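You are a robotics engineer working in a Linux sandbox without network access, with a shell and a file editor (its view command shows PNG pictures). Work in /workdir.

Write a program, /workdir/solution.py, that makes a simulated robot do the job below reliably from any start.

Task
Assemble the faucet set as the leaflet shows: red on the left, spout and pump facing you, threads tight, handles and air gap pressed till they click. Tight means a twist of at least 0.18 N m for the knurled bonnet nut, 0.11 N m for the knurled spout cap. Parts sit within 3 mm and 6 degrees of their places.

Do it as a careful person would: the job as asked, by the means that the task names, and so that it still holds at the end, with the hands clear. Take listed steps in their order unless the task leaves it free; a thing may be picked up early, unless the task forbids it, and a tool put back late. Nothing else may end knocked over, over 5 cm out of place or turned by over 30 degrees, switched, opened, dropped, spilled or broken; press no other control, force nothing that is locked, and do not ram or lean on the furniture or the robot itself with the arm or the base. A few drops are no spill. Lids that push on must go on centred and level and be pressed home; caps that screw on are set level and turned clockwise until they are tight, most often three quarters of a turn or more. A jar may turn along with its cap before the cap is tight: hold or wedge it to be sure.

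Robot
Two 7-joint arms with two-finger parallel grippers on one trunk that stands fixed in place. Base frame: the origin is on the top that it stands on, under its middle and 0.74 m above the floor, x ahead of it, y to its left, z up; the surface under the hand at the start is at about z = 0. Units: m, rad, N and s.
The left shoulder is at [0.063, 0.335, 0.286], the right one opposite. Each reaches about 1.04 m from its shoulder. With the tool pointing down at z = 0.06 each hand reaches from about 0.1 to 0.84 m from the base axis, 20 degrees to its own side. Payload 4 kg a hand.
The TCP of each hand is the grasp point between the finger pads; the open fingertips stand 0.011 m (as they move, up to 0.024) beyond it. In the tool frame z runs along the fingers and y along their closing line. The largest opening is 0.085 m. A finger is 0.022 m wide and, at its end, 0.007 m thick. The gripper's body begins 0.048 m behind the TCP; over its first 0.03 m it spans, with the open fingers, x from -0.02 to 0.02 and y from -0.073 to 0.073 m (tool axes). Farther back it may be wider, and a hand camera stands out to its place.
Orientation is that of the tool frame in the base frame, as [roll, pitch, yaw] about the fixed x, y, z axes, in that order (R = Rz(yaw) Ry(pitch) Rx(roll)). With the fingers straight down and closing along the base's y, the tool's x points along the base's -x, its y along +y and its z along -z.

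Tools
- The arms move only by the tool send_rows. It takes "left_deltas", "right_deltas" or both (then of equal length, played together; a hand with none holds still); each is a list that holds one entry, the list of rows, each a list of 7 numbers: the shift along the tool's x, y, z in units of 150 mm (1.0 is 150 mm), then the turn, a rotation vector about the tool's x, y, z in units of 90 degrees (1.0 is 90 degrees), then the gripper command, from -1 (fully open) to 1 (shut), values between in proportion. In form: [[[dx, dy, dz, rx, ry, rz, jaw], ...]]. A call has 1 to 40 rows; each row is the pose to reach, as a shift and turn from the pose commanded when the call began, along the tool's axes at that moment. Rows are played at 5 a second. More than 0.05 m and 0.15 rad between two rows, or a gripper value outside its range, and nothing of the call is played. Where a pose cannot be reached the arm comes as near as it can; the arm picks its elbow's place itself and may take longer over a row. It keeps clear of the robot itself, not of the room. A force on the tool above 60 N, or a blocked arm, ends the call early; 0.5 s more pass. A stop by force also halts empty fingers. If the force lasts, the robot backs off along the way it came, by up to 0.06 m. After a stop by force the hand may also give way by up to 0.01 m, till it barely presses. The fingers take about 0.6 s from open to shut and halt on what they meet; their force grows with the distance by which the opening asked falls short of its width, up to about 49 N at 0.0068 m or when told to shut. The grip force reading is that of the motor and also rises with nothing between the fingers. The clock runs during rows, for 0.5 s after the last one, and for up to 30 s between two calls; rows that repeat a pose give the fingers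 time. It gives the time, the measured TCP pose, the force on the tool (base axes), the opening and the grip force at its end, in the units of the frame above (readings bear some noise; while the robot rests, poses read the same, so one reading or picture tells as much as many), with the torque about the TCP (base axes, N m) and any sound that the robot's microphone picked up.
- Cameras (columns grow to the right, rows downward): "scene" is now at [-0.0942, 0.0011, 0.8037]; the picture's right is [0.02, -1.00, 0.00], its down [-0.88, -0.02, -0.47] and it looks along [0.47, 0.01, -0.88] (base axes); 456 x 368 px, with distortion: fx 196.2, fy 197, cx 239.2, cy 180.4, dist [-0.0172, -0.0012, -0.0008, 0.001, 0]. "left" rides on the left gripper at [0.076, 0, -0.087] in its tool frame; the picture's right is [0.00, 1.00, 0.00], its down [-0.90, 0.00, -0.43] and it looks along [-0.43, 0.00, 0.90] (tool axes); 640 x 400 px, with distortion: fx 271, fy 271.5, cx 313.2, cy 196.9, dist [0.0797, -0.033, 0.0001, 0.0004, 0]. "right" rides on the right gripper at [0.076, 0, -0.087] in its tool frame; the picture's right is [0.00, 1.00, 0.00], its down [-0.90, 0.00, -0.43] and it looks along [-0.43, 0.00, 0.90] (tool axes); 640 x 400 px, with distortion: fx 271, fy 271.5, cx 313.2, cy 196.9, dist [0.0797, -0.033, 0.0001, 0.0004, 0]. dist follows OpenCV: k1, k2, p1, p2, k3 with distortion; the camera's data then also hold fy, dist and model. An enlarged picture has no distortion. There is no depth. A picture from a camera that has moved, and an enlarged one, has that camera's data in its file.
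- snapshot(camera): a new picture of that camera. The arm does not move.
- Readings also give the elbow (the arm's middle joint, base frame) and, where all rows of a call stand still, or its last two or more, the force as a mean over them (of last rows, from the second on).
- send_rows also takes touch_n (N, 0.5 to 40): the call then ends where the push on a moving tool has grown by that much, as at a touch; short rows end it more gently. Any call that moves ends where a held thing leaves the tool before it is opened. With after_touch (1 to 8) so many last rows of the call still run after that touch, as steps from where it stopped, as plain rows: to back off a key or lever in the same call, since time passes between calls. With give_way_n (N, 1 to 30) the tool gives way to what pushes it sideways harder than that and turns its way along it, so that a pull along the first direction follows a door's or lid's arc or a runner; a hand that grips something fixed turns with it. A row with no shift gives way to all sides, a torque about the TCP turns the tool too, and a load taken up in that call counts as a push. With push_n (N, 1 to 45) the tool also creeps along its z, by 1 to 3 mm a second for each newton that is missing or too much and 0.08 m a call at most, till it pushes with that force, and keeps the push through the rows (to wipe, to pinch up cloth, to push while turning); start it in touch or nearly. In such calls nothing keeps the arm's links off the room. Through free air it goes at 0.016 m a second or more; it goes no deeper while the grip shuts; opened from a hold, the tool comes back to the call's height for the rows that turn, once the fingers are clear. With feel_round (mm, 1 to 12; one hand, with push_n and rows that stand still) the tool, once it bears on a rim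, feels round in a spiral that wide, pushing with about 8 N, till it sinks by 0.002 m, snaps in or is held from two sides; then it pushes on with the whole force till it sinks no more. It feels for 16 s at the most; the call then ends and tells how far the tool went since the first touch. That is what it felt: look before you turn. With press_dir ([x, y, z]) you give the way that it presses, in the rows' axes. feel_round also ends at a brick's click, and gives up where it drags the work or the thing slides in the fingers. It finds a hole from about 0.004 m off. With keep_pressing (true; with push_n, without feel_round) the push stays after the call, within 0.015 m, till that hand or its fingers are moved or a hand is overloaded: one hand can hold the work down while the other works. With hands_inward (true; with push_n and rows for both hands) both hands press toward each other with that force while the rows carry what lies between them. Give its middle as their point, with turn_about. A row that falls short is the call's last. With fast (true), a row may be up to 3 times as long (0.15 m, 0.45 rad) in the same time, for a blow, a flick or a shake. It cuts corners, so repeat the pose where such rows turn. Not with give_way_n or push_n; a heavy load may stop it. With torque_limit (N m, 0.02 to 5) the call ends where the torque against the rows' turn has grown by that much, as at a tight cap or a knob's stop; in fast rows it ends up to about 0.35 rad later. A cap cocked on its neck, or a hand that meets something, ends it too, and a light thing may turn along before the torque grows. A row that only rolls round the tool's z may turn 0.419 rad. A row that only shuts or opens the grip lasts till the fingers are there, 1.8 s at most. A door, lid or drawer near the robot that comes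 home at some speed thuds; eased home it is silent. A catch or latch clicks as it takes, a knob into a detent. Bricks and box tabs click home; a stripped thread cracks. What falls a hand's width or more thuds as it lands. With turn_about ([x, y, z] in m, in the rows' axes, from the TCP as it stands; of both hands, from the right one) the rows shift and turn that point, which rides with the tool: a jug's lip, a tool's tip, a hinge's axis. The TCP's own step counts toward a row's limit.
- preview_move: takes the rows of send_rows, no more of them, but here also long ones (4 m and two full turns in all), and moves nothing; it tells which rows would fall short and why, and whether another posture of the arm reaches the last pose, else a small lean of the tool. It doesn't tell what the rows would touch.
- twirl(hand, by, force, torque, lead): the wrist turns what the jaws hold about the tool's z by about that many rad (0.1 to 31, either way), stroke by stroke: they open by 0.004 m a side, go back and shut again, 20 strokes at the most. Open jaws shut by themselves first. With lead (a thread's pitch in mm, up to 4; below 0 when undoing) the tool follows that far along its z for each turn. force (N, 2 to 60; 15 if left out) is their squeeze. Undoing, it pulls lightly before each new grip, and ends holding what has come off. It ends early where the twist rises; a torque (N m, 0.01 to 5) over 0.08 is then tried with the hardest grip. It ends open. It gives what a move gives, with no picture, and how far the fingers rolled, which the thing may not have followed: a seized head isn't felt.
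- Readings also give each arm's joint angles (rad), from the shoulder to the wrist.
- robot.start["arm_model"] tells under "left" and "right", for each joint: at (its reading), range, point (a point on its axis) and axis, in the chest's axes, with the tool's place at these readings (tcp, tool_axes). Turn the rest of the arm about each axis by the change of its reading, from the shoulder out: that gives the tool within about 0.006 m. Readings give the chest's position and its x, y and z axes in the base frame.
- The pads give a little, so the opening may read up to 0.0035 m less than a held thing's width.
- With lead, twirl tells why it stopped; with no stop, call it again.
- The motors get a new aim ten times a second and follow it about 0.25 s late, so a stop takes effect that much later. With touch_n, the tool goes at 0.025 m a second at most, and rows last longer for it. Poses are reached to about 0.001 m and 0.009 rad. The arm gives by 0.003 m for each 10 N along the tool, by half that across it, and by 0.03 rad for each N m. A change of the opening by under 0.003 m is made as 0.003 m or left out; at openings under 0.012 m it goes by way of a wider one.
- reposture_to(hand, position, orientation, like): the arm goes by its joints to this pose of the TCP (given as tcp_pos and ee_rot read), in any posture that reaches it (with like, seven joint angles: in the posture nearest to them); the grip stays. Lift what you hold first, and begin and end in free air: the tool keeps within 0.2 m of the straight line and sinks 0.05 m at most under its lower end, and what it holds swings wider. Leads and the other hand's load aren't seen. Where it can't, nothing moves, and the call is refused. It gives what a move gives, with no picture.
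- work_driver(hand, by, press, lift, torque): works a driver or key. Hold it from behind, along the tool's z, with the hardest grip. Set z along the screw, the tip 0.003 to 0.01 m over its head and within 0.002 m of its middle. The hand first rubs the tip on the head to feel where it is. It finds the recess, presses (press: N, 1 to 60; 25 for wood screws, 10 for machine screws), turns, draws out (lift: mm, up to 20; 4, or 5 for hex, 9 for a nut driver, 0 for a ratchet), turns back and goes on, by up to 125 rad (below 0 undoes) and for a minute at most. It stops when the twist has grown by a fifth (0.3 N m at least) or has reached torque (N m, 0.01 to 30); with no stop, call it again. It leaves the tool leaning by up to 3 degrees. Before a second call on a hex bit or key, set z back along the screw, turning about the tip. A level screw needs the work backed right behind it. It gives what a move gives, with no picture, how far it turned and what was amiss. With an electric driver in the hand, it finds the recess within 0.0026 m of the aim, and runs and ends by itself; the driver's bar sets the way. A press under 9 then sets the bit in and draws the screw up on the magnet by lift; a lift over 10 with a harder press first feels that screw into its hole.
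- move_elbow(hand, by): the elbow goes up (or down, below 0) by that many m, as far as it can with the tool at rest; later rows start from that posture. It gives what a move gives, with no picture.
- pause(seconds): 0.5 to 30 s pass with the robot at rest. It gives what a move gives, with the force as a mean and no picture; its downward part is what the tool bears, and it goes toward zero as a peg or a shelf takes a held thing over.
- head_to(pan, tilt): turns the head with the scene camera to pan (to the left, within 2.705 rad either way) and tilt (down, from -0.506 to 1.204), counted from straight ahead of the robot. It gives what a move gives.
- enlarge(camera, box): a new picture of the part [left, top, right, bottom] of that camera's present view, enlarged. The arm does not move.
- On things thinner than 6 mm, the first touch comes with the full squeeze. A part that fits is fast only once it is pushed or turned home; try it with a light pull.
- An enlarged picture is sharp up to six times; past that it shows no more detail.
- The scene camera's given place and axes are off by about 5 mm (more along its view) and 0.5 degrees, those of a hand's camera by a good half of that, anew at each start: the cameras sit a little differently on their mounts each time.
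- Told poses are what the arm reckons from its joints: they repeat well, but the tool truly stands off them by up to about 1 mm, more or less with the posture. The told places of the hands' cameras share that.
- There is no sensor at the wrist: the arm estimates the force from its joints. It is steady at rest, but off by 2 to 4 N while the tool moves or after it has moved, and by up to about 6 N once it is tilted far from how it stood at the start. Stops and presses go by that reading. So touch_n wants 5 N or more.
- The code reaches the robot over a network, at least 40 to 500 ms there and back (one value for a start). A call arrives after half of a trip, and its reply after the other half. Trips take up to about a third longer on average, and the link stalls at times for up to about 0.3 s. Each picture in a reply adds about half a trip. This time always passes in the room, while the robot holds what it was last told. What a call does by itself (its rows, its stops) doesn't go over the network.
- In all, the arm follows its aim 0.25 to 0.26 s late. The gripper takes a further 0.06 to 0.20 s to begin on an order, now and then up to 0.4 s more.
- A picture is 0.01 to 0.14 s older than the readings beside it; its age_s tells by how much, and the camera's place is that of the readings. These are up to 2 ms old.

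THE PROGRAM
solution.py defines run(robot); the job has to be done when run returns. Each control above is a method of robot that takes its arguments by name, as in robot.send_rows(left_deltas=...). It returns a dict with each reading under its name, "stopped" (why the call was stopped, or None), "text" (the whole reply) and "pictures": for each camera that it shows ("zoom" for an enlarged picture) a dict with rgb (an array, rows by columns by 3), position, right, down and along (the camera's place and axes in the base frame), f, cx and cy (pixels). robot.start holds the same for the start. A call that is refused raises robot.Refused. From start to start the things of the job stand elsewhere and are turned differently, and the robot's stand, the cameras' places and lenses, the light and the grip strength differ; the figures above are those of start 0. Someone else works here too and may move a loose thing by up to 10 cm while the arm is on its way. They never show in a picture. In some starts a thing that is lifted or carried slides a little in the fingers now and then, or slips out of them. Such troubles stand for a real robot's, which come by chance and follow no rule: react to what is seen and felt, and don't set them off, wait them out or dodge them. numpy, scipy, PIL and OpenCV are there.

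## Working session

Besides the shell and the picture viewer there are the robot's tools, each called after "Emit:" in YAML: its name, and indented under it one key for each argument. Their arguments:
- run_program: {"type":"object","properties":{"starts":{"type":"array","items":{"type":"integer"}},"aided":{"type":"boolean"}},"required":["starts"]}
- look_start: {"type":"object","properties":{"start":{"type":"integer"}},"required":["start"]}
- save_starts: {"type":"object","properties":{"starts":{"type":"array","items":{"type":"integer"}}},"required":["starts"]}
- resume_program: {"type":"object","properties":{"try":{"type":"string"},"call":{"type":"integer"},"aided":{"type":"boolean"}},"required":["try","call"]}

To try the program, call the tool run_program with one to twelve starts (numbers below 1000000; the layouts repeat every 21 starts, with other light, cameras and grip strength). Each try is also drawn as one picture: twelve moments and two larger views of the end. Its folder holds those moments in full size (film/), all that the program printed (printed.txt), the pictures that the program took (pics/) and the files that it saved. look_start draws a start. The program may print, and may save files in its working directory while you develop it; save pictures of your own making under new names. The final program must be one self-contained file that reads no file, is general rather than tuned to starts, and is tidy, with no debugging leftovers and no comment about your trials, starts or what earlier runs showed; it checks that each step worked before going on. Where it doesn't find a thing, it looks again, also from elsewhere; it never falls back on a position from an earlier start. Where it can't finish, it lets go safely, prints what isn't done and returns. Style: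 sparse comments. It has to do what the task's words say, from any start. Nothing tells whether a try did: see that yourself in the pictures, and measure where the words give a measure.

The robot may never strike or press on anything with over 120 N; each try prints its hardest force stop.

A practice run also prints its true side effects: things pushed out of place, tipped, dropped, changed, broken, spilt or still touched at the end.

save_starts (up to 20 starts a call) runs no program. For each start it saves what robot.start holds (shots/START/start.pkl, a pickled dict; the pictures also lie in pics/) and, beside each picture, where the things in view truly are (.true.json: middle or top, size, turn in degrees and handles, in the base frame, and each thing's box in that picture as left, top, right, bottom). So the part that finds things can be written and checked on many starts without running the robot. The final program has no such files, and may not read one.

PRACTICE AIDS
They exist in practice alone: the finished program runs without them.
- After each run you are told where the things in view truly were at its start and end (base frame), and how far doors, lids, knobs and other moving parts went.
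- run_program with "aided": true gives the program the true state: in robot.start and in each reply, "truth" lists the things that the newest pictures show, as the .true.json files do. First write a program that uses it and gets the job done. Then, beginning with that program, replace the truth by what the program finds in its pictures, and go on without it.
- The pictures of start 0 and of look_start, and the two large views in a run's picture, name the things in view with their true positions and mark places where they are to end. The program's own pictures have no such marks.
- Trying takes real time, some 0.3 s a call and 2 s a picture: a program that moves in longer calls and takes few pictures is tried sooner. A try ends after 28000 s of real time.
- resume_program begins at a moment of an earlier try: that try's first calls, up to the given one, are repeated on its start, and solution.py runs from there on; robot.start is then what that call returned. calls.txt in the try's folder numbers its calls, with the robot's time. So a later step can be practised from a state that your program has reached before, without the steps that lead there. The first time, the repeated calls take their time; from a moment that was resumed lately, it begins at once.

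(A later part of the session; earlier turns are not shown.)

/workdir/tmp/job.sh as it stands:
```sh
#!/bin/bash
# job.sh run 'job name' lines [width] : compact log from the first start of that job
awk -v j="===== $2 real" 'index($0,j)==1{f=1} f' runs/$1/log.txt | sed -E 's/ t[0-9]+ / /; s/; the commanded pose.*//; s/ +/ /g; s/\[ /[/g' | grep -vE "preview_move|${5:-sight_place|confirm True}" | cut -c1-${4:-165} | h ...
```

View /workdir/runs/041_start165/film.png

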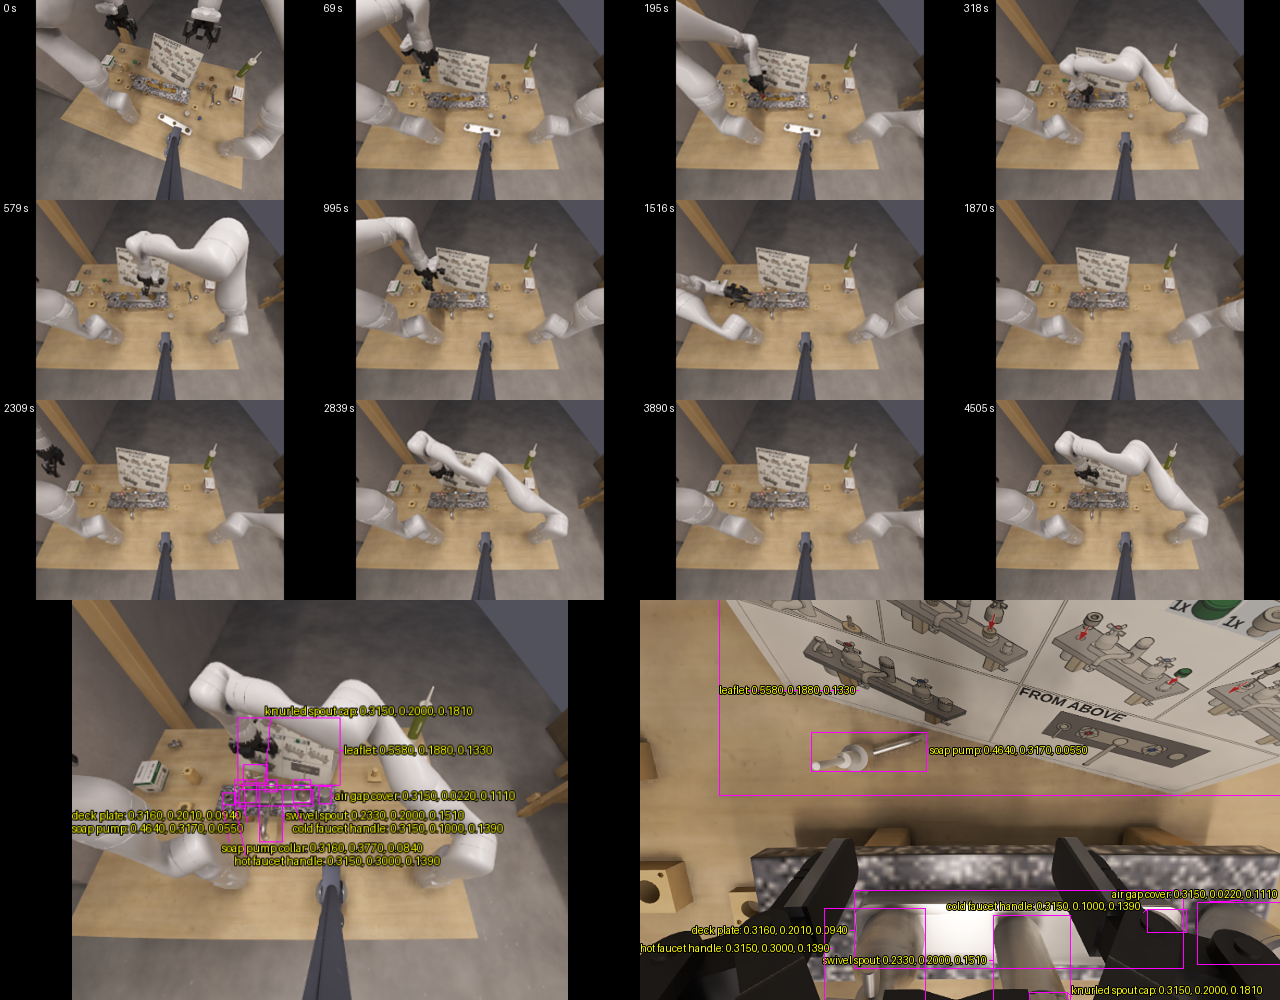

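```bash
cd /workdir && find runs -maxdepth 1 -name '02[5-9]*' -o -maxdepth 1 -name '03*' | sort | sed 's/runs\///' | tr '\n' ' '; echo; for d in $(find runs -maxdepth 1 \( -name '02[5-9]*' -o -name '03[0-689]*' \) | sort); do echo "== $d"; head -c 700 $d/printed.txt | cut -c1-170; done | head -120; cat tmp/mk.py; sed -n '/^def pump_shape/,/^def /p;/^def collar_shape/,/^def /p;/^def jig_shape/,/^def /p' src/20_shapes.py
```

```text
025_start124 026_start133 027_start133 028_start133 029_start133 030_start133 031_start133 032_start124 033_start124 034_start124 035_start124 036_start124 037_start144 037_start145 037_start146 037_start147 037_start148 037_start149 037_start150 037_start151 037_start152 037_start153 037_start154 037_start162 038_start144 039_start144 
== runs/025_start124
start [379.4  86.1 113.8] w25 | collar yaw -127.0 tilt 0 z [0.066, 0.102] | p pump yaw -154.0 tilt 1 z [0.032, 0.141]
opened [377.1  84.3 113.5] w52 | collar yaw -127.0 tilt 0 z [0.066, 0.102] | p pump yaw -153.0 tilt 0 z [0.027, 0.136]
lowered [377.1  84.3 113.4] w52 | collar yaw -127.0 tilt 0 z [0.066, 0.102] | p pump yaw -153.0 tilt 0 z [0.027, 0.136]
drawn [407.5 100.9 112.9] w52 | collar yaw -128.0 tilt 0 z [0.066, 0.102] | p pump yaw 178.0 tilt 0 z [0.027, 0.136]
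lifted [407.7 100.6 143.4] w52 | collar yaw -128.0 tilt 0 z [0.066, 0.102] | p pump yaw 178.0 tilt 0 z [0.027, 0.136]
lifted [407.5 100.7 173.2] w52 | collar yaw -128.0 tilt 0 z [0.066, 0.102] | p pump yaw 178.0 tilt 0 z [0.02
== runs/026_start133
start [325.2 140.6 119.6] w25 | collar yaw 89.0 tilt 0 z [0.066, 0.102] | p pump yaw -119.0 tilt 1 z [0.029, 0.14]
opened [322.8 137.9 119. ] w52 | collar yaw 89.0 tilt 0 z [0.066, 0.102] | p pump yaw -112.0 tilt 0 z [0.027, 0.137]
lowered [322.9 137.9 107.2] w52 | collar yaw 89.0 tilt 0 z [0.066, 0.102] | p pump yaw -112.0 tilt 0 z [0.027, 0.136]
drawn [343.7 165.7 116.3] w52 | collar yaw 89.0 tilt 0 z [0.066, 0.102] | p pump yaw -112.0 tilt 0 z [0.027, 0.136]
lifted [343.3 165.4 145.5] w52 | collar yaw 89.0 tilt 0 z [0.066, 0.102] | p pump yaw -112.0 tilt 0 z [0.027, 0.136]
lifted [343.3 165.2 176.1] w52 | collar yaw 89.0 tilt 0 z [0.066, 0.102] | p pump yaw -112.0 tilt 0 z [0.027, 0.136]
== runs/027_start133
1 send_rows duck [323. 138. 119.] [-0.58, -0.78, -0.24] w52 | 90.0 0 [0.066, 0.102] | -110.0 0 [0.027, 0.136]
2 send_rows feel [323. 138. 106.] [-0.58, -0.78, -0.24] w52 | 90.0 0 [0.066, 0.102] | -110.0 0 [0.027, 0.136]
3 send_rows draw_back [344. 166. 116.] [-0.58, -0.78, -0.25] w52 | 90.0 0 [0.066, 0.102] | -110.0 0 [0.027, 0.136]
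149.80877895026902
4 send_rows move [343. 165. 167.] [-0.58, -0.78, -0.25] w52 | 90.0 0 [0.066, 0.102] | -110.0 0 [0.027, 0.136]
6 send_rows move [307. 186. 242.] [-0.0, -0.23, -0.97] w85 | 90.0 0 [0.066, 0.102] | -110.0 0 [0.027, 0.136]
== runs/028_start133
bench.seated(part); w.check(part, 0, arm)
                                          ~~~~~~~~~~~^^^^^^^^^^^^^^^^^^^^^^
  File "solution.py", line 2297, in call
    if name not in ('preview_move', 'enlarge'): print(s.n, name, traceback.extract_stack()[-6].name, np.round(arm.pose[:3, 3] / MM), np.round(arm.pose[:3, 2], 2).tolist()
                                                                 ~~~~~~~~~~~~~~~~~~~~~~~~~^^^^
IndexError: list index out of range

== runs/029_start133
    [344. 166. 170.] [-0.58, -0.78, -0.25] [0.16, 0.19, -0.97] -73
1 [-0.32, 0.96, -0.25, 1.77, -0.64, 1.52, -0.41]
1 send_rows line [343. 166. 169.] [-0.58, -0.78, -0.25] w52 | 88.0 0 [0.066, 0.102] | -113.0 0 [0.027, 0.136]
    [344. 166. 170.] [-0.58, -0.78, -0.25] [0.16, 0.19, -0.97] -73
    [341. 166. 169.] [-0.59, -0.76, -0.29] [0.26, 0.17, -0.95] -76
    [337. 165. 172.] [-0.59, -0.73, -0.34] [0.36, 0.14, -0.92] -82
    [334. 165. 174.] [-0.59, -0.71, -0.39] [0.46, 0.1, -0.88] -87
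    [331. 164. 177.] [-0.59, -0.69, -0.43] [0.54, 0.06, -0.84] -93
    [328. 165. 179.] [-0.58, -0.66, -0.48] [0.62, 0.02, -0.78] -93
    [325. 165. 181.] [-0.57, -0.64, -0.52] [0.69, -0.03, -0.72] -65
    [
== runs/030_start133
1 pause _run_module_as_main [309. 188. 244.] [0.01, -0.23, -0.97] w85 | 88.0 0 [0.066, 0.102] | -113.0 0 [0.027, 0.136]
[-0.53, -0.02, -0.78, 2.12, -0.28, 0.99, 1.47] [[ 0.  -1.   0.   0.3]
 [-1.  -0.  -0.2  0.2]
 [ 0.2 -0.  -1.   0.2]
 [ 0.   0.   0.   1. ]]
== runs/031_start133
0 -112.0/0/27 > -112.0/0/27 > -112.0/0/27 > -112.0/0/27
1 -109.0/0/27 > -109.0/0/27 > -109.0/0/27 > -109.0/0/27
2 -112.0/0/27 > -112.0/0/27 > -112.0/0/27 > -112.0/0/27
3 -104.0/0/27 > -104.0/0/27 > -104.0/0/27 > -104.0/0/27
4 -103.0/0/27 > -103.0/0/27 > -103.0/0/27 > -103.0/0/27
5 -105.0/0/27 > -105.0/0/27 > -105.0/0/27 > -105.0/0/27
6 -104.0/0/27 > -104.0/0/27 > -104.0/0/27 > -104.0/0/27
7 -106.0/0/27 > -106.0/0/27 > -106.0/0/27 > -106.0/0/27
8 -106.0/0/27 > -106.0/0/27 > -106.0/0/27 > -106.0/0/27
9 -104.0/0/27 > -104.0/0/27 > -104.0/0/27 > -104.0/0/27
10 -103.0/0/27 > -103.0/0/27 > -103.0/0/27 > -103.0/0/27
11 -105.0/0/27 > -105.0/0/27 > -105.0/0/27 > -105.0/0/27
== runs/032_start124
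1 pause _run_module_as_main [408. 100. 165.] [-0.89, -0.45, 0.0] w52 | -113.0 35 [0.067, 0.124] | 123.0 31 [0.044, 0.184]
== runs/033_start124
1 send_rows move [415.  84. 242.] [-0.23, 0.0, -0.97] w85 | -113.0 35 [0.067, 0.124] | 123.0 31 [0.044, 0.184]
3 send_rows move [393. 124. 221.] [-0.11, -0.2, -0.97] w85 | -113.0 35 [0.067, 0.124] | 123.0 31 [0.044, 0.184]
5 send_rows move [394. 124. 221.] [-0.11, -0.2, -0.97] w85 | -113.0 35 [0.067, 0.124] | 123.0 31 [0.044, 0.184]
7 send_rows move [420.  77. 221.] [-0.23, 0.0, -0.97] w85 | -113.0 35 [0.067, 0.124] | 123.0 31 [0.044, 0.184]
9 send_rows move [420.  77. 221.] [-0.23, 0.0, -0.97] w85 | -113.0 35 [0.067, 0.124] | 123.0 31 [0.044, 0.184]
11 send_rows move [394. 125. 248.] [-0.11, -0.2, -0.97] w85 | -113.0 35 [0.067, 0.124] | 123.0 31 [0.044, 0.184]
13 send_rows move [394. 124. 2
== runs/034_start124
start [370.7  83.1 139.3] [-0.8, 1.5, -1.0] [-0.11, 0.23, 0.1] 0.0255 40.2 | [0.366, 0.078, 0.084] -105.0 0 [0.066, 0.102] | [0.392, 0.093, 0.086] 119.0 1 [0.031, 0.141]
open [370.5  82.7 139.4] [-0.9, 1.8, -1.0] [-0.25, 0.09, 0.17] 0.0364 0.0 | [0.367, 0.081, 0.092] -109.0 16 [0.069, 0.116] | [0.395, 0.09, 0.084] 111.0 18 [0.02, 0.148]
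wait [370.6  82.7 139.5] [-1.3, 1.8, -1.1] [-0.21, -0.1, 0.08] 0.0364 0.1 | [0.366, 0.077, 0.084] -127.0 0 [0.066, 0.102] | [0.363, 0.108, 0.082] -176.0 0 [0.027, 0.136]
== runs/035_start124
start [370.7  83.1 139.3] [-0.8, 1.5, -1.0] 25.5 | -105.0 0 [0.066, 0.102] | 119.0 1 [0.031, 0.141]
down [370.6  82.9 134.4] [-1.3, 1.3, -0.9] 25.5 | -105.0 0 [0.066, 0.102] | 119.0 1 [0.026, 0.137]
open [370.6  82.8 134.3] [-1.7, 1.8, -0.7] 36.4 | -105.0 0 [0.066, 0.102] | 119.0 0 [0.027, 0.136]
grip [370.5  82.8 134.3] [-1.7, 1.6, -0.7] 25.5 | -105.0 0 [0.066, 0.102] | 120.0 0 [0.027, 0.136]
open 0 [370.5  82.8 134.3] [-1.6, 1.6, -0.9] 36.4 | -105.0 0 [0.066, 0.102] | 120.0 0 [0.027, 0.136]
grip [370.5  82.8 134.3] [-1.5, 1.7, -0.8] 25.5 | -105.0 0 [0.066, 0.102] | 120.0 0 [0.027, 0.136]
open 0 [370.5  82.8 134.3] [-1.3, 1.7, -0.9] 36.4 | -105.0 0 [0.066, 0.102] | 120.0 0 [0.027, 0.136]
gr
== runs/036_start124
start [370.7  83.1 139.3] [-0.8, 1.5, -1.0] 25.5 | -105.0 0 [0.066, 0.102] | 119.0 1 [0.031, 0.141]
ease [370.8  83.  139.4] [-0.9, 1.6, -0.7] 27.6 | -106.0 0 [0.066, 0.102] | 118.0 0 [0.027, 0.136]
open [370.7  83.  139.3] [-0.7, 1.6, -0.6] 36.4 | -106.0 0 [0.066, 0.102] | 118.0 0 [0.027, 0.136]
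ease 3 [370.8  82.7 137.8] [-1.8, 0.9, -1.6] 27.6 | -106.0 0 [0.066, 0.102] | 117.0 0 [0.027, 0.136]
ease 3 [370.4  82.9 137.9] [-1.7, 1.2, -2.2] 27.6 | -106.0 0 [0.066, 0.102] | 118.0 0 [0.027, 0.136]
ease 4 [370.4  82.8 138.5] [-1.4, 0.6, -2.0] 27.6 | -105.0 0 [0.066, 0.102] | 118.0 0 [0.027, 0.136]
ease 4 [370.9  83.1 139.6] [-2.2, 4.3, 0.8] 27.6 | -99.0 20 [0.07, 0.121] | 156.0 20 [0.036, 0.17]
== runs/038_start144
1 send_rows duck [314. 394. 111.] [0.13, -0.99, -0.0] w52 | -140.0 35 [0.07, 0.121] | 163.0 31 [0.043, 0.171]
2 send_rows feel [314. 394. 103.] [0.13, -0.99, -0.0] w52 | -140.0 35 [0.07, 0.121] | 163.0 31 [0.043, 0.171]
3 send_rows feel [304. 484. 104.] [0.13, -0.99, -0.01] w52 | -140.0 35 [0.07, 0.121] | 163.0 31 [0.043, 0.171]
== runs/039_start144
start [313.6 397.5 112.8] [-2.4, 2.4, 1.3] 25.6 | -153.0 0 [0.066, 0.102] | -90.0 0 [0.03, 0.139]
down [313.6 397.6 112.8] [-2.3, 2.7, 3.5] 25.6 | -153.0 0 [0.066, 0.102] | -90.0 0 [0.03, 0.139]
down [313.6 397.6 112.7] [-2.1, 3.2, 5.8] 25.6 | -153.0 0 [0.066, 0.102] | -90.0 0 [0.03, 0.139]
down [313.6 397.6 112.7] [-2.1, 3.6, 8.2] 25.6 | -153.0 0 [0.066, 0.102] | -90.0 0 [0.03, 0.139]
down [313.6 397.6 112.6] [-2.1, 4.1, 10.4] 25.6 | -153.0 0 [0.066, 0.102] | -91.0 0 [0.03, 0.139]
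down [313.6 397.6 112.5] [-2.1, 5.0, 15.1] 25.6 | -153.0 0 [0.066, 0.102] | -91.0 0 [0.03, 0.139]
down [313.5 397.7 112.5] [-2.0, 5.3, 17.5] 25.6 | -153.0 0 [0.066, 0.102] | -91.0 0 [0.03, 0.139]
ease [313.3 397.6
import sys
open('solution.py','w').write(open('tmp/mini.py').read().replace('BODY','\n'.join('    '+l for l in sys.argv[1].split('\n'))))
def pump_shape():
    shape = Shape().lathe(GREY, [(0, 0), (3, 0), (3, 45), (5, 45), (7.1, 47), (7.1, 75)])
    shape.lathe(CHROME, [(7.1, 75), (13, 75), (13, 107), (11.3, 109), (0, 109)])
    return shape.tube(CHROME, [(13, 100.5), (49, 101.2), (57, 100.5), (63, 97.5), (67.5, 93.3)], 3.5)


def nut_shape():
def collar_shape():
    return Shape().lathe(CHROME, [(7.5, 0), (12.6, 0), (12.6, 18), (19.9, 18), (19.9, 35.2), (19.3, 36), (9.5, 36),
                                  (7.5, 34), (7.5, 0)])


def valve_shape():
def jig_shape():
    """The deck's feet and the holders that are screwed to the bench beside it."""
    shape = Shape(2).lathe(WOOD, [(11, 10), (11, 35), (0, 35)], shift(0.155, -0.385))
    for middle, half, high in [((-35, 285), (22, 22), 12), ((-35, -285), (22, 22), 12), ((0, 385), (27, 27), 20),
                               ((135, 385), (20, 20), 78), ((155, -385), (30, 30), 10),
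                               ((0, 120), (56, 19), 64), ((0, -160), (56, 19), 64)]:
        shape.block(WOOD, middle, half, 0, high)
    return shape
```

```bash
cd /workdir && grep -v '^grip' runs/035_start124/printed.txt | cut -c1-130 | sed -E 's/\[-?[0-9]\.[0-9], -?[0-9]\.[0-9], -?[0-9]\.[0-9]\]//'; cat tmp/mini.py; cat dev/mkres.py; grep -h "sink True" runs/037_start*/log.txt runs/041_start*/log.txt | grep -E "z \[0\.0(2[5-9]|3[0-9]), 0\.1[34]" | sed -E 's/ +/ /g' | cut -c1-150; sed -n '/^def tip_reach/,/^def limb_shape/p' src/20_shapes.py
```

```text
start [370.7  83.1 139.3]  25.5 | -105.0 0 [0.066, 0.102] | 119.0 1 [0.031, 0.141]
down [370.6  82.9 134.4]  25.5 | -105.0 0 [0.066, 0.102] | 119.0 1 [0.026, 0.137]
open [370.6  82.8 134.3]  36.4 | -105.0 0 [0.066, 0.102] | 119.0 0 [0.027, 0.136]
open 0 [370.5  82.8 134.3]  36.4 | -105.0 0 [0.066, 0.102] | 120.0 0 [0.027, 0.136]
open 0 [370.5  82.8 134.3]  36.4 | -105.0 0 [0.066, 0.102] | 120.0 0 [0.027, 0.136]
open 1 [370.5  83.  135.1]  36.4 | -105.0 0 [0.066, 0.102] | 120.0 0 [0.027, 0.136]
open 1 [370.6  82.8 136.2]  36.4 | -105.0 0 [0.066, 0.102] | 119.0 0 [0.027, 0.136]
open 2 [370.6  83.1 137. ]  36.4 | -105.0 0 [0.066, 0.102] | 119.0 0 [0.027, 0.136]
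open 2 [370.6  83.1 136.2]  36.4 | -105.0 0 [0.066, 0.102] | 120.0 0 [0.027, 0.136]
open 3 [370.9  83.  138. ]  36.4 | -117.0 4 [0.066, 0.105] | 140.0 6 [0.023, 0.14]
open 3 [370.5  83.2 137.5]  36.4 | -55.0 0 [0.066, 0.102] | -176.0 0 [0.027, 0.136]
open 4 [370.3  82.5 138.4]  36.4 | -56.0 0 [0.066, 0.102] | 178.0 0 [0.027, 0.136]
open 4 [370.3  82.8 138.3]  36.4 | -59.0 0 [0.066, 0.102] | -175.0 0 [0.027, 0.136]
import numpy as np
from scipy.spatial.transform import Rotation
def run(robot):
    L=[robot.start]
    def show(tag,d):
        t=d.get('truth') or robot.snapshot(camera='left').get('truth')
        print(tag,np.round(np.array(d['left_tcp_pos'])*1000,1),d['left_wrist_force'],round(d['left_grip_width']*1000,1),*['| %s %s %s'%(x['yaw'],x['tilt'],x['foot_top_z']) for x in t if x['name'] in('soap pump','soap pump collar')])
    R=Rotation.from_euler('xyz',robot.start['left_ee_rot']).as_matrix()
    def rows(w,n=1,dz=0,dx=0,dy=0,**k):
        v=R.T@np.array([dx,dy,dz])/150
        return robot.send_rows(left_deltas=[[[*map(float,v*(i+1)/n),0,0,0,1-2*w/85] for i in range(n)]],**k)
    show('start',robot.start)
BODY
"""mkres.py RUN N 'python body using w, arm, part' : solution.py = current src resumed from the state of look N"""
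import sys, base64, zlib, subprocess
exec(open('/workdir/dev/off.py').read())
run, n, body = sys.argv[1], int(sys.argv[2]), sys.argv[3]
p = vpic(run, n); w = world(run, p); s = dict(_W['s'])
files = sorted(glob.glob('/workdir/runs/%s/v*.pk' % run)); mounts, wood, camera, clutter = {}, {}, {}, None
for f in files:
    if int(os.path.basename(f)[1:5]) > n: break
    q = pickle.load(open(f, 'rb')); c = q['cam']
    wood[c], camera[c] = q['wood'], rigid(run, c)
    if q.get('clutter') is not None: clutter = q['clutter']
L = lambda x: {k: L(v) for k, v in x.items()} if isinstance(x, dict) else np.asarray(x).tolist() if isinstance(x, np.ndarray) else [L(v) for v in x] if isinstance(x, (list, tuple)) else x
pics = {k: dict({a: b for a, b in v.items() if a != 'rgb'}, shape=v['rgb'].shape) for k, v in s['pictures'].items()}
state = L(dict(model=s['arm_model'], pics=pics, mounts=mounts, wood=wood, camera=camera, deck=p['deck'], parts=p['parts'], cam=p['cam'], load=p['load'], held=p['held'], shown=p['shown'], job=p['job'], clutter=clutter))
blob = base64.b64encode(zlib.compress(json.dumps(state, default=float).encode())).decode()
open('/workdir/tmp/res.py', 'w').write('''
import json, zlib, base64
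def run(robot):
    S = json.loads(zlib.decompress(base64.b64decode(%r)))
    class R:
        Refused = robot.Refused
        start = dict(robot.start, arm_model=S['model'], pictures={k: dict(v, rgb=np.full(v['shape'], 128, np.uint8)) for k, v in S['pics'].items()})
        def __getattr__(s, k): return getattr(robot, k)
    w = Fitter(R()); w.job = S['job']; w.bench.pose = np.array(S['deck']); w.F = np.round(w.bench.pose[:3, 3] / 0.005) * 0.005
    for a in w.arms: a.camera = np.array(S['camera'][a.name]); w.cell.wood[a.name] = np.array(S['wood'][a.name])
    for q in w.bench.parts: T, q.fitted = S['parts'][q.name]; q.pose = None if T is None else np.array(T)
    w.bench.bare, w.bench.cluttered = np.unpackbits(np.array(S['clutter'], np.uint8)).reshape(2, *CELLS) > 0
    arm = w.active = [a for a in w.arms if a.name == S['cam']][0]; named = {q.name: q for q in w.bench.parts}; part = named[S['job']]; part.handled = True
    arm.opening = arm.width
    if S['load']: arm.load, arm.held, arm.shown, arm.opening = named[S['load']], np.array(S['held']), None if S['shown'] is None else np.array(S['shown']), 0
    def watch(*names):
        inner = Cell.call
        def call(s, name, **kw):
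            d = inner(s, name, **kw)
            if name not in ('preview_move', 'enlarge'): print(s.n, name, traceback.extract_stack()[-6:][0].name, np.round(arm.pose[:3, 3] / MM), np.round(arm.pose[:3, 2], 2).tolist(), 'w%%.0f' %% (arm.width / MM), *['| %%s %%s %%s' %% (t['yaw'], t['tilt'], t['foot_top_z']) for t in d.get('truth') or [] if t['name'] in names])
            return d
        Cell.call = call
    try:
%s
    except Trouble as e: print('TROUBLE', e)
    except Exception: print(traceback.format_exc()[-600:])
''' % (blob, '\n'.join('        ' + l for l in body.split('\n'))))
subprocess.run('./build.sh dev/truth.py dev/trace.py tmp/res.py', shell=True, cwd='/workdir')
587 t1236 sink True tilt 45 off [-0.1 0.1 -5.9] F [-0.2 2.6 4.6] TRUE [-30. 179. 83.] yaw -90.0 tilt 0 z [0.029, 0.138]
624 t1490 sink True tilt 59 off [-0.1 -7.2 -4.2] F [-0.7 2.5 4.1] TRUE [-30. 177. 84.] yaw -90.0 tilt 0 z [0.029, 0.138]
576 t1247 sink True tilt 90 off [-0.1 0.4 -5.5] F [-4.3 0.4 1.6] TRUE [ 26. 194. 83.] yaw 120.0 tilt 0 z [0.028, 0.137]
764 t1672 sink True tilt 44 off [ 0. 0. -5.] F [-2.2 -0.5 0.4] TRUE [-30. 178. 83.] yaw -90.0 tilt 1 z [0.029, 0.138]
564 t1184 sink True tilt 15 off [ 0.7 0.2 -0.3] F [-1. 0.6 7.6] TRUE [-30. 178. 82.] yaw -90.0 tilt 0 z [0.027, 0.136]
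661 t1660 sink True tilt 45 off [ 0.6 0.8 -7.2] F [ 3.8 -3.3 1.6] TRUE [-29. 177. 82.] yaw -87.0 tilt 0 z [0.027, 0.136]
663 t1461 sink True tilt 15 off [ 0.5 -0.2 -0.7] F [-1.5 -0.1 9.8] TRUE [-29. 177. 82.] yaw -90.0 tilt 0 z [0.027, 0.136]
569 t1194 sink True tilt 15 off [-0.3 0.3 -0. ] F [-2.1 -0.1 7.6] TRUE [-30. 179. 82.] yaw -90.0 tilt 0 z [0.027, 0.137]
595 t1315 sink True tilt 45 off [-0.1 0.5 -5.5] F [0.5 2.8 3.5] TRUE [ 15. 205. 82.] yaw 151.0 tilt 0 z [0.028, 0.137]
660 t1408 sink True tilt 45 off [ 0.6 0.5 -6.1] F [-2.6 3.7 2.6] TRUE [-30. 176. 82.] yaw -90.0 tilt 0 z [0.028, 0.137]
630 t1344 sink True tilt 57 off [ 1.1 -8.3 -4.4] F [-1.6 -3.8 1.7] TRUE [-30. 179. 83.] yaw -90.0 tilt 2 z [0.027, 0.138]
638 t1224 sink True tilt 45 off [ 0. 1.2 -5.7] F [-2.5 -3. 6.3] TRUE [-29. 179. 83.] yaw -91.0 tilt 0 z [0.028, 0.137]
605 t1284 sink True tilt 75 off [-0.1 -0.6 -5.5] F [-2.1 -1.1 4.9] TRUE [-31. 177. 83.] yaw -90.0 tilt 1 z [0.029, 0.138]
591 t1392 sink True tilt 60 off [ 0. -0.2 -5.9] F [2.6 1. 7.4] TRUE [-30. 179. 82.] yaw -91.0 tilt 0 z [0.028, 0.137]
680 t1450 sink True tilt 60 off [ 0.1 -0.6 -5.3] F [-1.6 3.1 4.2] TRUE [-31. 177. 83.] yaw -90.0 tilt 0 z [0.028, 0.138]
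568 t1355 sink True tilt 91 off [ 0.8 -0.2 -4.7] F [ 1.7 -0.8 6.4] TRUE [-30. 176. 84.] yaw -87.0 tilt 0 z [0.029, 0.139]
579 t1239 sink True tilt 59 off [ 0.5 0.6 -6. ] F [-1.2 0.1 4.1] TRUE [-30. 178. 83.] yaw -90.0 tilt 0 z [0.029, 0.138]
def tip_reach(width):
    """How far the fingertips stand beyond the TCP at this opening."""
    return np.sqrt(0.0575 ** 2 - (width / 2 - 0.0055) ** 2) - 0.0328


def by_millimetre(build):
    cached = functools.cache(build)
    return lambda width: cached(int(np.clip(round(width / MM), 0, 85)) * MM)


def finger_blocks(width):
    """Pad, pad holder and link of a finger, each as half width, thickness, back end and front end."""
    tip = tip_reach(width) / MM
    return [(11, 7, tip - 37, tip), (9, 13, tip - 33, tip - 7), (19, 32, -50, tip - 33)]


@by_millimetre
def finger_shape(width):
    shape = Shape(2)
    for (half, thick, low, high), side in itertools.product(finger_blocks(width), (-1, 1)):
        shape.block(ANY, (0, side * (width / MM + thick) / 2), (half, thick / 2), low, high)
    return shape


def pad_shape(width):
    """The edges of the finger pads that the hand's camera sees."""
    tip, shape = tip_reach(width) / MM, Shape()
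    for side in (-1, 1):
        y = side * (width / 2 / MM + np.array([-0.07, 1.42, 6.54]))
        lines = [((10.8, at, tip - 34), (10.8, at, tip - 4), EX, EY) for at in y]
        lines += [((10.8, y[1], z), (10.8, y[2], z), EX, EZ) for z in (tip - 3.2, tip - 37.1)]
        lines += [((-10.8, y[0], tip - 34), (-10.8, y[0], tip - 5), EX, -side * EY),
                  ((-7, y[0], tip), (7, y[0], tip), EZ, -side * EY)]
        for a, b, *normals in lines:
            shape.add(pose(), np.linspace(a, b, 24), *normals)
    return shape


@by_millimetre
def hand_points(width):
    """Points on the hand, its camera and the wrist, with 3 mm to spare behind the fingers."""
    body = Shape(8).block(ANY, (0, 0), (23, 67 + width / MM / 10), -100, -43)
    body.block(ANY, (-7, 0), (51, 42), -150, -76, 20).block(ANY, (70, 0), (32, 20), -125, -73)
    body.lathe(ANY, [(48, -330), (48, -150)])
    return np.vstack([finger_shape(width).hull(0.004), body.hull(0.01)])


@functools.cache
def limb_shape(length):
```

```bash
cd /workdir && tmp/job.sh 041_start157 'soap pump' 22 200; tmp/job.sh 041_start161 'spout cap' 14 200; cat tmp/e1.py; cat dev/off.py | head -80; sed -n 30,103p src/10_geom.py
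```

```text
===== soap pump real 1272
574 approach left w0 open 0 tilt 45 cost 5.9 3.1 seats False at [562.4 503.9 29.4] slide [-43.5 0. 0. ]
576 reach_in miss [0.1 -0.7 -1.1]
587 approach left w26 open 40 tilt 15 cost 4.9 1.1 seats True at [412.1 510.1 34.3] slide [0. 0. 0.]
589 reach_in miss [0.2 0.7 0.3]
593 load w25.6 moved [-0.1 -0.1 0.2] [0. 0.1 -0.1] like 0.91 0.99 0.75 w6.4 #0 err[-0.1 0. -0.4] lean 90/90
597 load w25.6 moved [-0. 0. -0.] [0. 0. 0.] like 0.92 0.90 0.75 w7.0 #0 err[-0.3 -0.5 0.3] lean 0/0
601 load w25.6 moved [-0. 0. -0.] [0. 0. 0.] like 0.95 0.85 0.75 w7.2 #0 err[-0.2 -0.4 0. ] lean 0/0
 feel went [0. -0.5 -72.3] tip 100.2 foot 34.5 F [-2.2 -1.5 0.6] [16. -26. 27.]
 feel went [0.4 0.2 -5.7] tip 94.5 foot 29.0 F [-2.1 -1.1 4.9] [-6. -7. 37.]
605 load w25.6 moved [-0. 0. -0.] [0. 0. 0.] like 0.79 0.71 0.35 w2.6 #6 / 0.77 0.66 0.35 w2.4 #0 err[0.2 -0.6 0.6] lean 1/1
605 sink True tilt 75 off [-0.1 -0.6 -5.5] F [-2.1 -1.1 4.9] TRUE [-31. 177. 83.] yaw -90.0 tilt 1 z [0.029, 0.138]
608 duck tilt 75 tcp z 125
616 inspect False like 0.23 0.97 1.00 w-1.4 #0 / 0.33 0.97 1.00 w-0.6 #0 / 0.50 1.00 1.00 w1.4 #1 off [-3.5 -8. -1.3] lean 2.0 yaw -2.6 TRUE [-22. 199. 94.] yaw -123.0 tilt 24 z [0.038, 0.15]
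!!!!! 616 soap pump it does not sit right
===== soap pump real 1393
622 sight_leaning err[-1.4 -0.5 0.8] lean 26/24
629 reach_in miss [-0.7 0.1 0.3]
 > 631 send_rows play guide stopped in row 40 (left hand): touch
637 inspect True like 0.85 1.00 1.00 w6.9 #0 / 0.85 1.00 1.00 w6.9 #0 off [-1.4 0.1 -2.4] lean 0.3 yaw -36.4 TRUE [-24. 195. 82.] yaw -125.0 tilt 0 z [0.027, 0.136]
637 guide err[-1.6 1.4 -0.5] lean 0/0
647 reach_in miss [-0.8 0.3 -0.2]
===== spout cap real 697
 > 288 reposture_to jump travel 
296 approach left w36 open 50 tilt 0 cost 0.3 0.0 seats True at [152. -103.6 25.3] slide [0. 0. 0.]
298 reach_in miss [0.1 -0.4 -0.2]
!!!!! 299 spout cap the fingers did not get it
===== spout cap real 724
 > 306 reposture_to jump travel 
307 confirm False like 0.01 0.00 1.00 w-1.0 #0 / 0.01 0.00 1.00 w-1.8 #0 / 0.02 0.00 1.00 w-1.8 #0 err[52. 49.4 -0. ] lean 0/0
 > 312 reposture_to jump travel 
 > 316 reposture_to jump travel 
318 seek spout cap [101.5 -150.8 0. ] err[1.5 2.2 0. ] lean 0/0
329 approach left w36 open 50 tilt 15 cost 0.4 0.0 seats True at [104.4 -154.5 27.3] slide [0. 0. 0.]
331 reach_in miss [0.2 0.1 -0.3]
335 load w36.8 moved [-0.5 0.1 -0.1] [0. 0.5 -0. ] like 0.95 0.99 0.99 w4.0 #0 err[-1.3 0. -0.1] lean 0/0
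import re
def sub(f,a,b,n=1):
    s=open('src/'+f).read(); assert s.count(a)>=1,(f,a); assert n!=1 or s.count(a)==1,(f,a,s.count(a)); open('src/'+f,'w').write(s.replace(a,b))

def between(f,a,b,new):
    s=open('src/'+f).read(); i=s.index(a); j=s.index(b,i); open('src/'+f,'w').write(s[:i]+new+s[j:])
"""offline helpers"""
import glob,pickle,time,sys,os,json
for _f in sorted(glob.glob('/workdir/src/*.py')): exec(compile(open(_f).read(),_f,'exec'))
exec(open('/workdir/dev/truth.py').read())
np.set_printoptions(precision=2,suppress=True,linewidth=200)
def pic(n):
    n=n[:-3] if n.endswith('.pk') else n
    p=pickle.load(open(n+'.pk','rb')); p['rgb']=cv2.imread(n+('.png' if os.path.exists(n+'.png') else '.jpg'))[:,:,::-1].copy(); return p
def vpic(run,n): return pic(glob.glob('/workdir/runs/%s/v%04d_*.pk'%(run,n))[0])
class Rb: Refused=KeyError
_W={}
def world(run,p=None):
    k=int(run.split('start')[1])%21
    if 'cat' not in _W:
        _W['cat']=catalogue(); import copy
        globals()['catalogue']=lambda: [copy.copy(q) for q in _W['cat']]
        for n in ('valve_shape','deck_shape','jig_shape'): globals()[n]=functools.cache(globals()[n])
    if _W.get('k')!=k: _W['k']=k; _W['s']=pickle.load(open('/workdir/shots/%d/start.pkl'%k,'rb'))
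    r=Rb(); r.start=_W['s']; w=Fitter(r)
    for q in w.bench.parts: q.refuted=[]
    if p is not None: restore(w,p)
    return w
def restore(w,p):
    w.bench.pose=p['deck']
    for q in w.bench.parts: q.pose,q.fitted=p['parts'][q.name]
    if p.get('clutter') is not None: w.bench.bare,w.bench.cluttered=np.unpackbits(p['clutter']).reshape(2,*CELLS)>0
    for a,j in zip(w.arms,p['joints']): w.cell.reading[a.name+'_joint angles']=j
def named(w,n): return [q for q in w.bench.parts if q.name==n][0]
def view_of(w,p):
    v=View(p,p['eye'],p['wood']); v.robot=v.depths([(finger_shape(p['width']),p['tool']),(limb_shape(600),pose()),*w.arms[0].limbs,*w.arms[1].limbs])
    t=v.depths(w.bench.things(*[named(w,n) for n in p['ignored']])); k=2*int(.003*v.f/max(v.eye[2,3]-.05,.12))+1
    v.front=np.min([v.robot,t,cv2.erode(t,np.ones((k,k),np.uint8))+.01],axis=0); return v
def draw(view,rgb,items,k=1,crop=None):
    im=cv2.resize(rgb[:,:,::-1],None,fx=k,fy=k,interpolation=cv2.INTER_CUBIC) if k!=1 else rgb[:,:,::-1].copy()
    allp=[]
    for it in items:
        sh,T=it[:2]; col=it[2] if len(it)>2 else (255,0,255)
        P,N=view.edges(sh,T,view.depths([(sh,T)]))
        uv=(view.project(P)[0]+.5)*k; allp.append(uv)
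        for u,v in uv.astype(int): cv2.circle(im,(u,v),0 if k<2 else 1,col,-1)
    if crop and len(np.vstack(allp)):
        uv=np.vstack(allp); c=(uv.min(0)+uv.max(0))/2; h=max(uv.max(0)-uv.min(0))*.6+4
        im=cv2.resize(cv2.getRectSubPix(im,(int(2*h),int(2*h)),tuple(map(float,c))),(crop,crop),interpolation=cv2.INTER_AREA)
    return im
def sheet(ims,cols,f='tmp/a.png'):
    H=max(i.shape[0] for i in ims);W=max(i.shape[1] for i in ims)
    ims=[np.pad(i,((0,H-i.shape[0]),(0,W-i.shape[1]),(0,0))) for i in ims]; ims+=[ims[0]*0]*(-len(ims)%cols)
    cv2.imwrite(f,np.vstack([np.hstack(ims[i:i+cols]) for i in range(0,len(ims),cols)]))
def label(im,t): 
    im=np.ascontiguousarray(im); cv2.putText(im,t,(2,12),0,.42,(0,0,0),3); cv2.putText(im,t,(2,12),0,.42,(0,255,255),1); return im
@functools.cache
def rigid(run,cam):
    """calibrated camera in the tool frame, for runs made with the told camera places"""
    m=None
    for f in sorted(glob.glob('/workdir/runs/%s/v*.pk'%run)):
        q=pickle.load(open(f,'rb'))
        if q['cam']!=cam: continue
        if 'find_mount' in f: m=q
        elif m is not None: return inv(q['tool'])@q['eye'] if int(run[:3])>24 else inv(m['tool'])@eye_of(m)@inv(eye_of(q))@q['eye']
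def unit(v):
    return v / np.maximum(np.linalg.norm(v, axis=-1, keepdims=True), 1e-12)


def wrap(a, period=2 * np.pi):
    return (a + period / 2) % period - period / 2


def pose(p=(0, 0, 0), R=np.eye(3)):
    T = np.eye(4)
    T[:3, :3], T[:3, 3] = R, p
    return T


def shift(x=0.0, y=0.0, z=0.0):
    return pose((x, y, z))


def turn(axis, angle=1.0):
    return pose(R=cv2.Rodrigues(np.asarray(axis, float) * angle)[0])


def inv(T):
    return pose(-T[:3, 3] @ T[:3, :3], T[:3, :3].T)


def apply(T, points):
    return np.asarray(points) @ T[:3, :3].T + T[:3, 3]


def rotvec(T):
    return Rotation.from_matrix(T[:3, :3]).as_rotvec()


def about(point, T):
    return pose(point) @ T @ pose(-np.asarray(point))


def gap(A, B):
    D = inv(A) @ B
    return np.linalg.norm(D[:3, 3]), np.linalg.norm(rotvec(D))


def near(A, B, far, angle):
    return np.less(gap(A, B), (far, angle)).all()


def blend(A, B, t):
    D = inv(A) @ B
    return A @ pose(D[:3, 3] * t) @ turn(rotvec(D), t)


def yaw_of(T):
    return np.arctan2(T[1, 0], T[0, 0])


def lean_of(T):
    return np.arccos(np.clip(T[2, 2], -1, 1))


def at_height(T, z):
    return shift(z=z - T[2, 3]) @ T


def box_around(points, half):
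    corners = np.array(list(itertools.product((-1, 1), repeat=3))) * half
    return (np.reshape(points, (-1, 1, 3)) + corners).reshape(-1, 3)


def downward(yaw=0.0, tilt=0.0):
    """Fingers down, the camera toward yaw; tilt leans the wrist to the camera's side."""
    return turn(EZ, yaw) @ turn(EY, tilt) @ turn(EX, np.pi)
```

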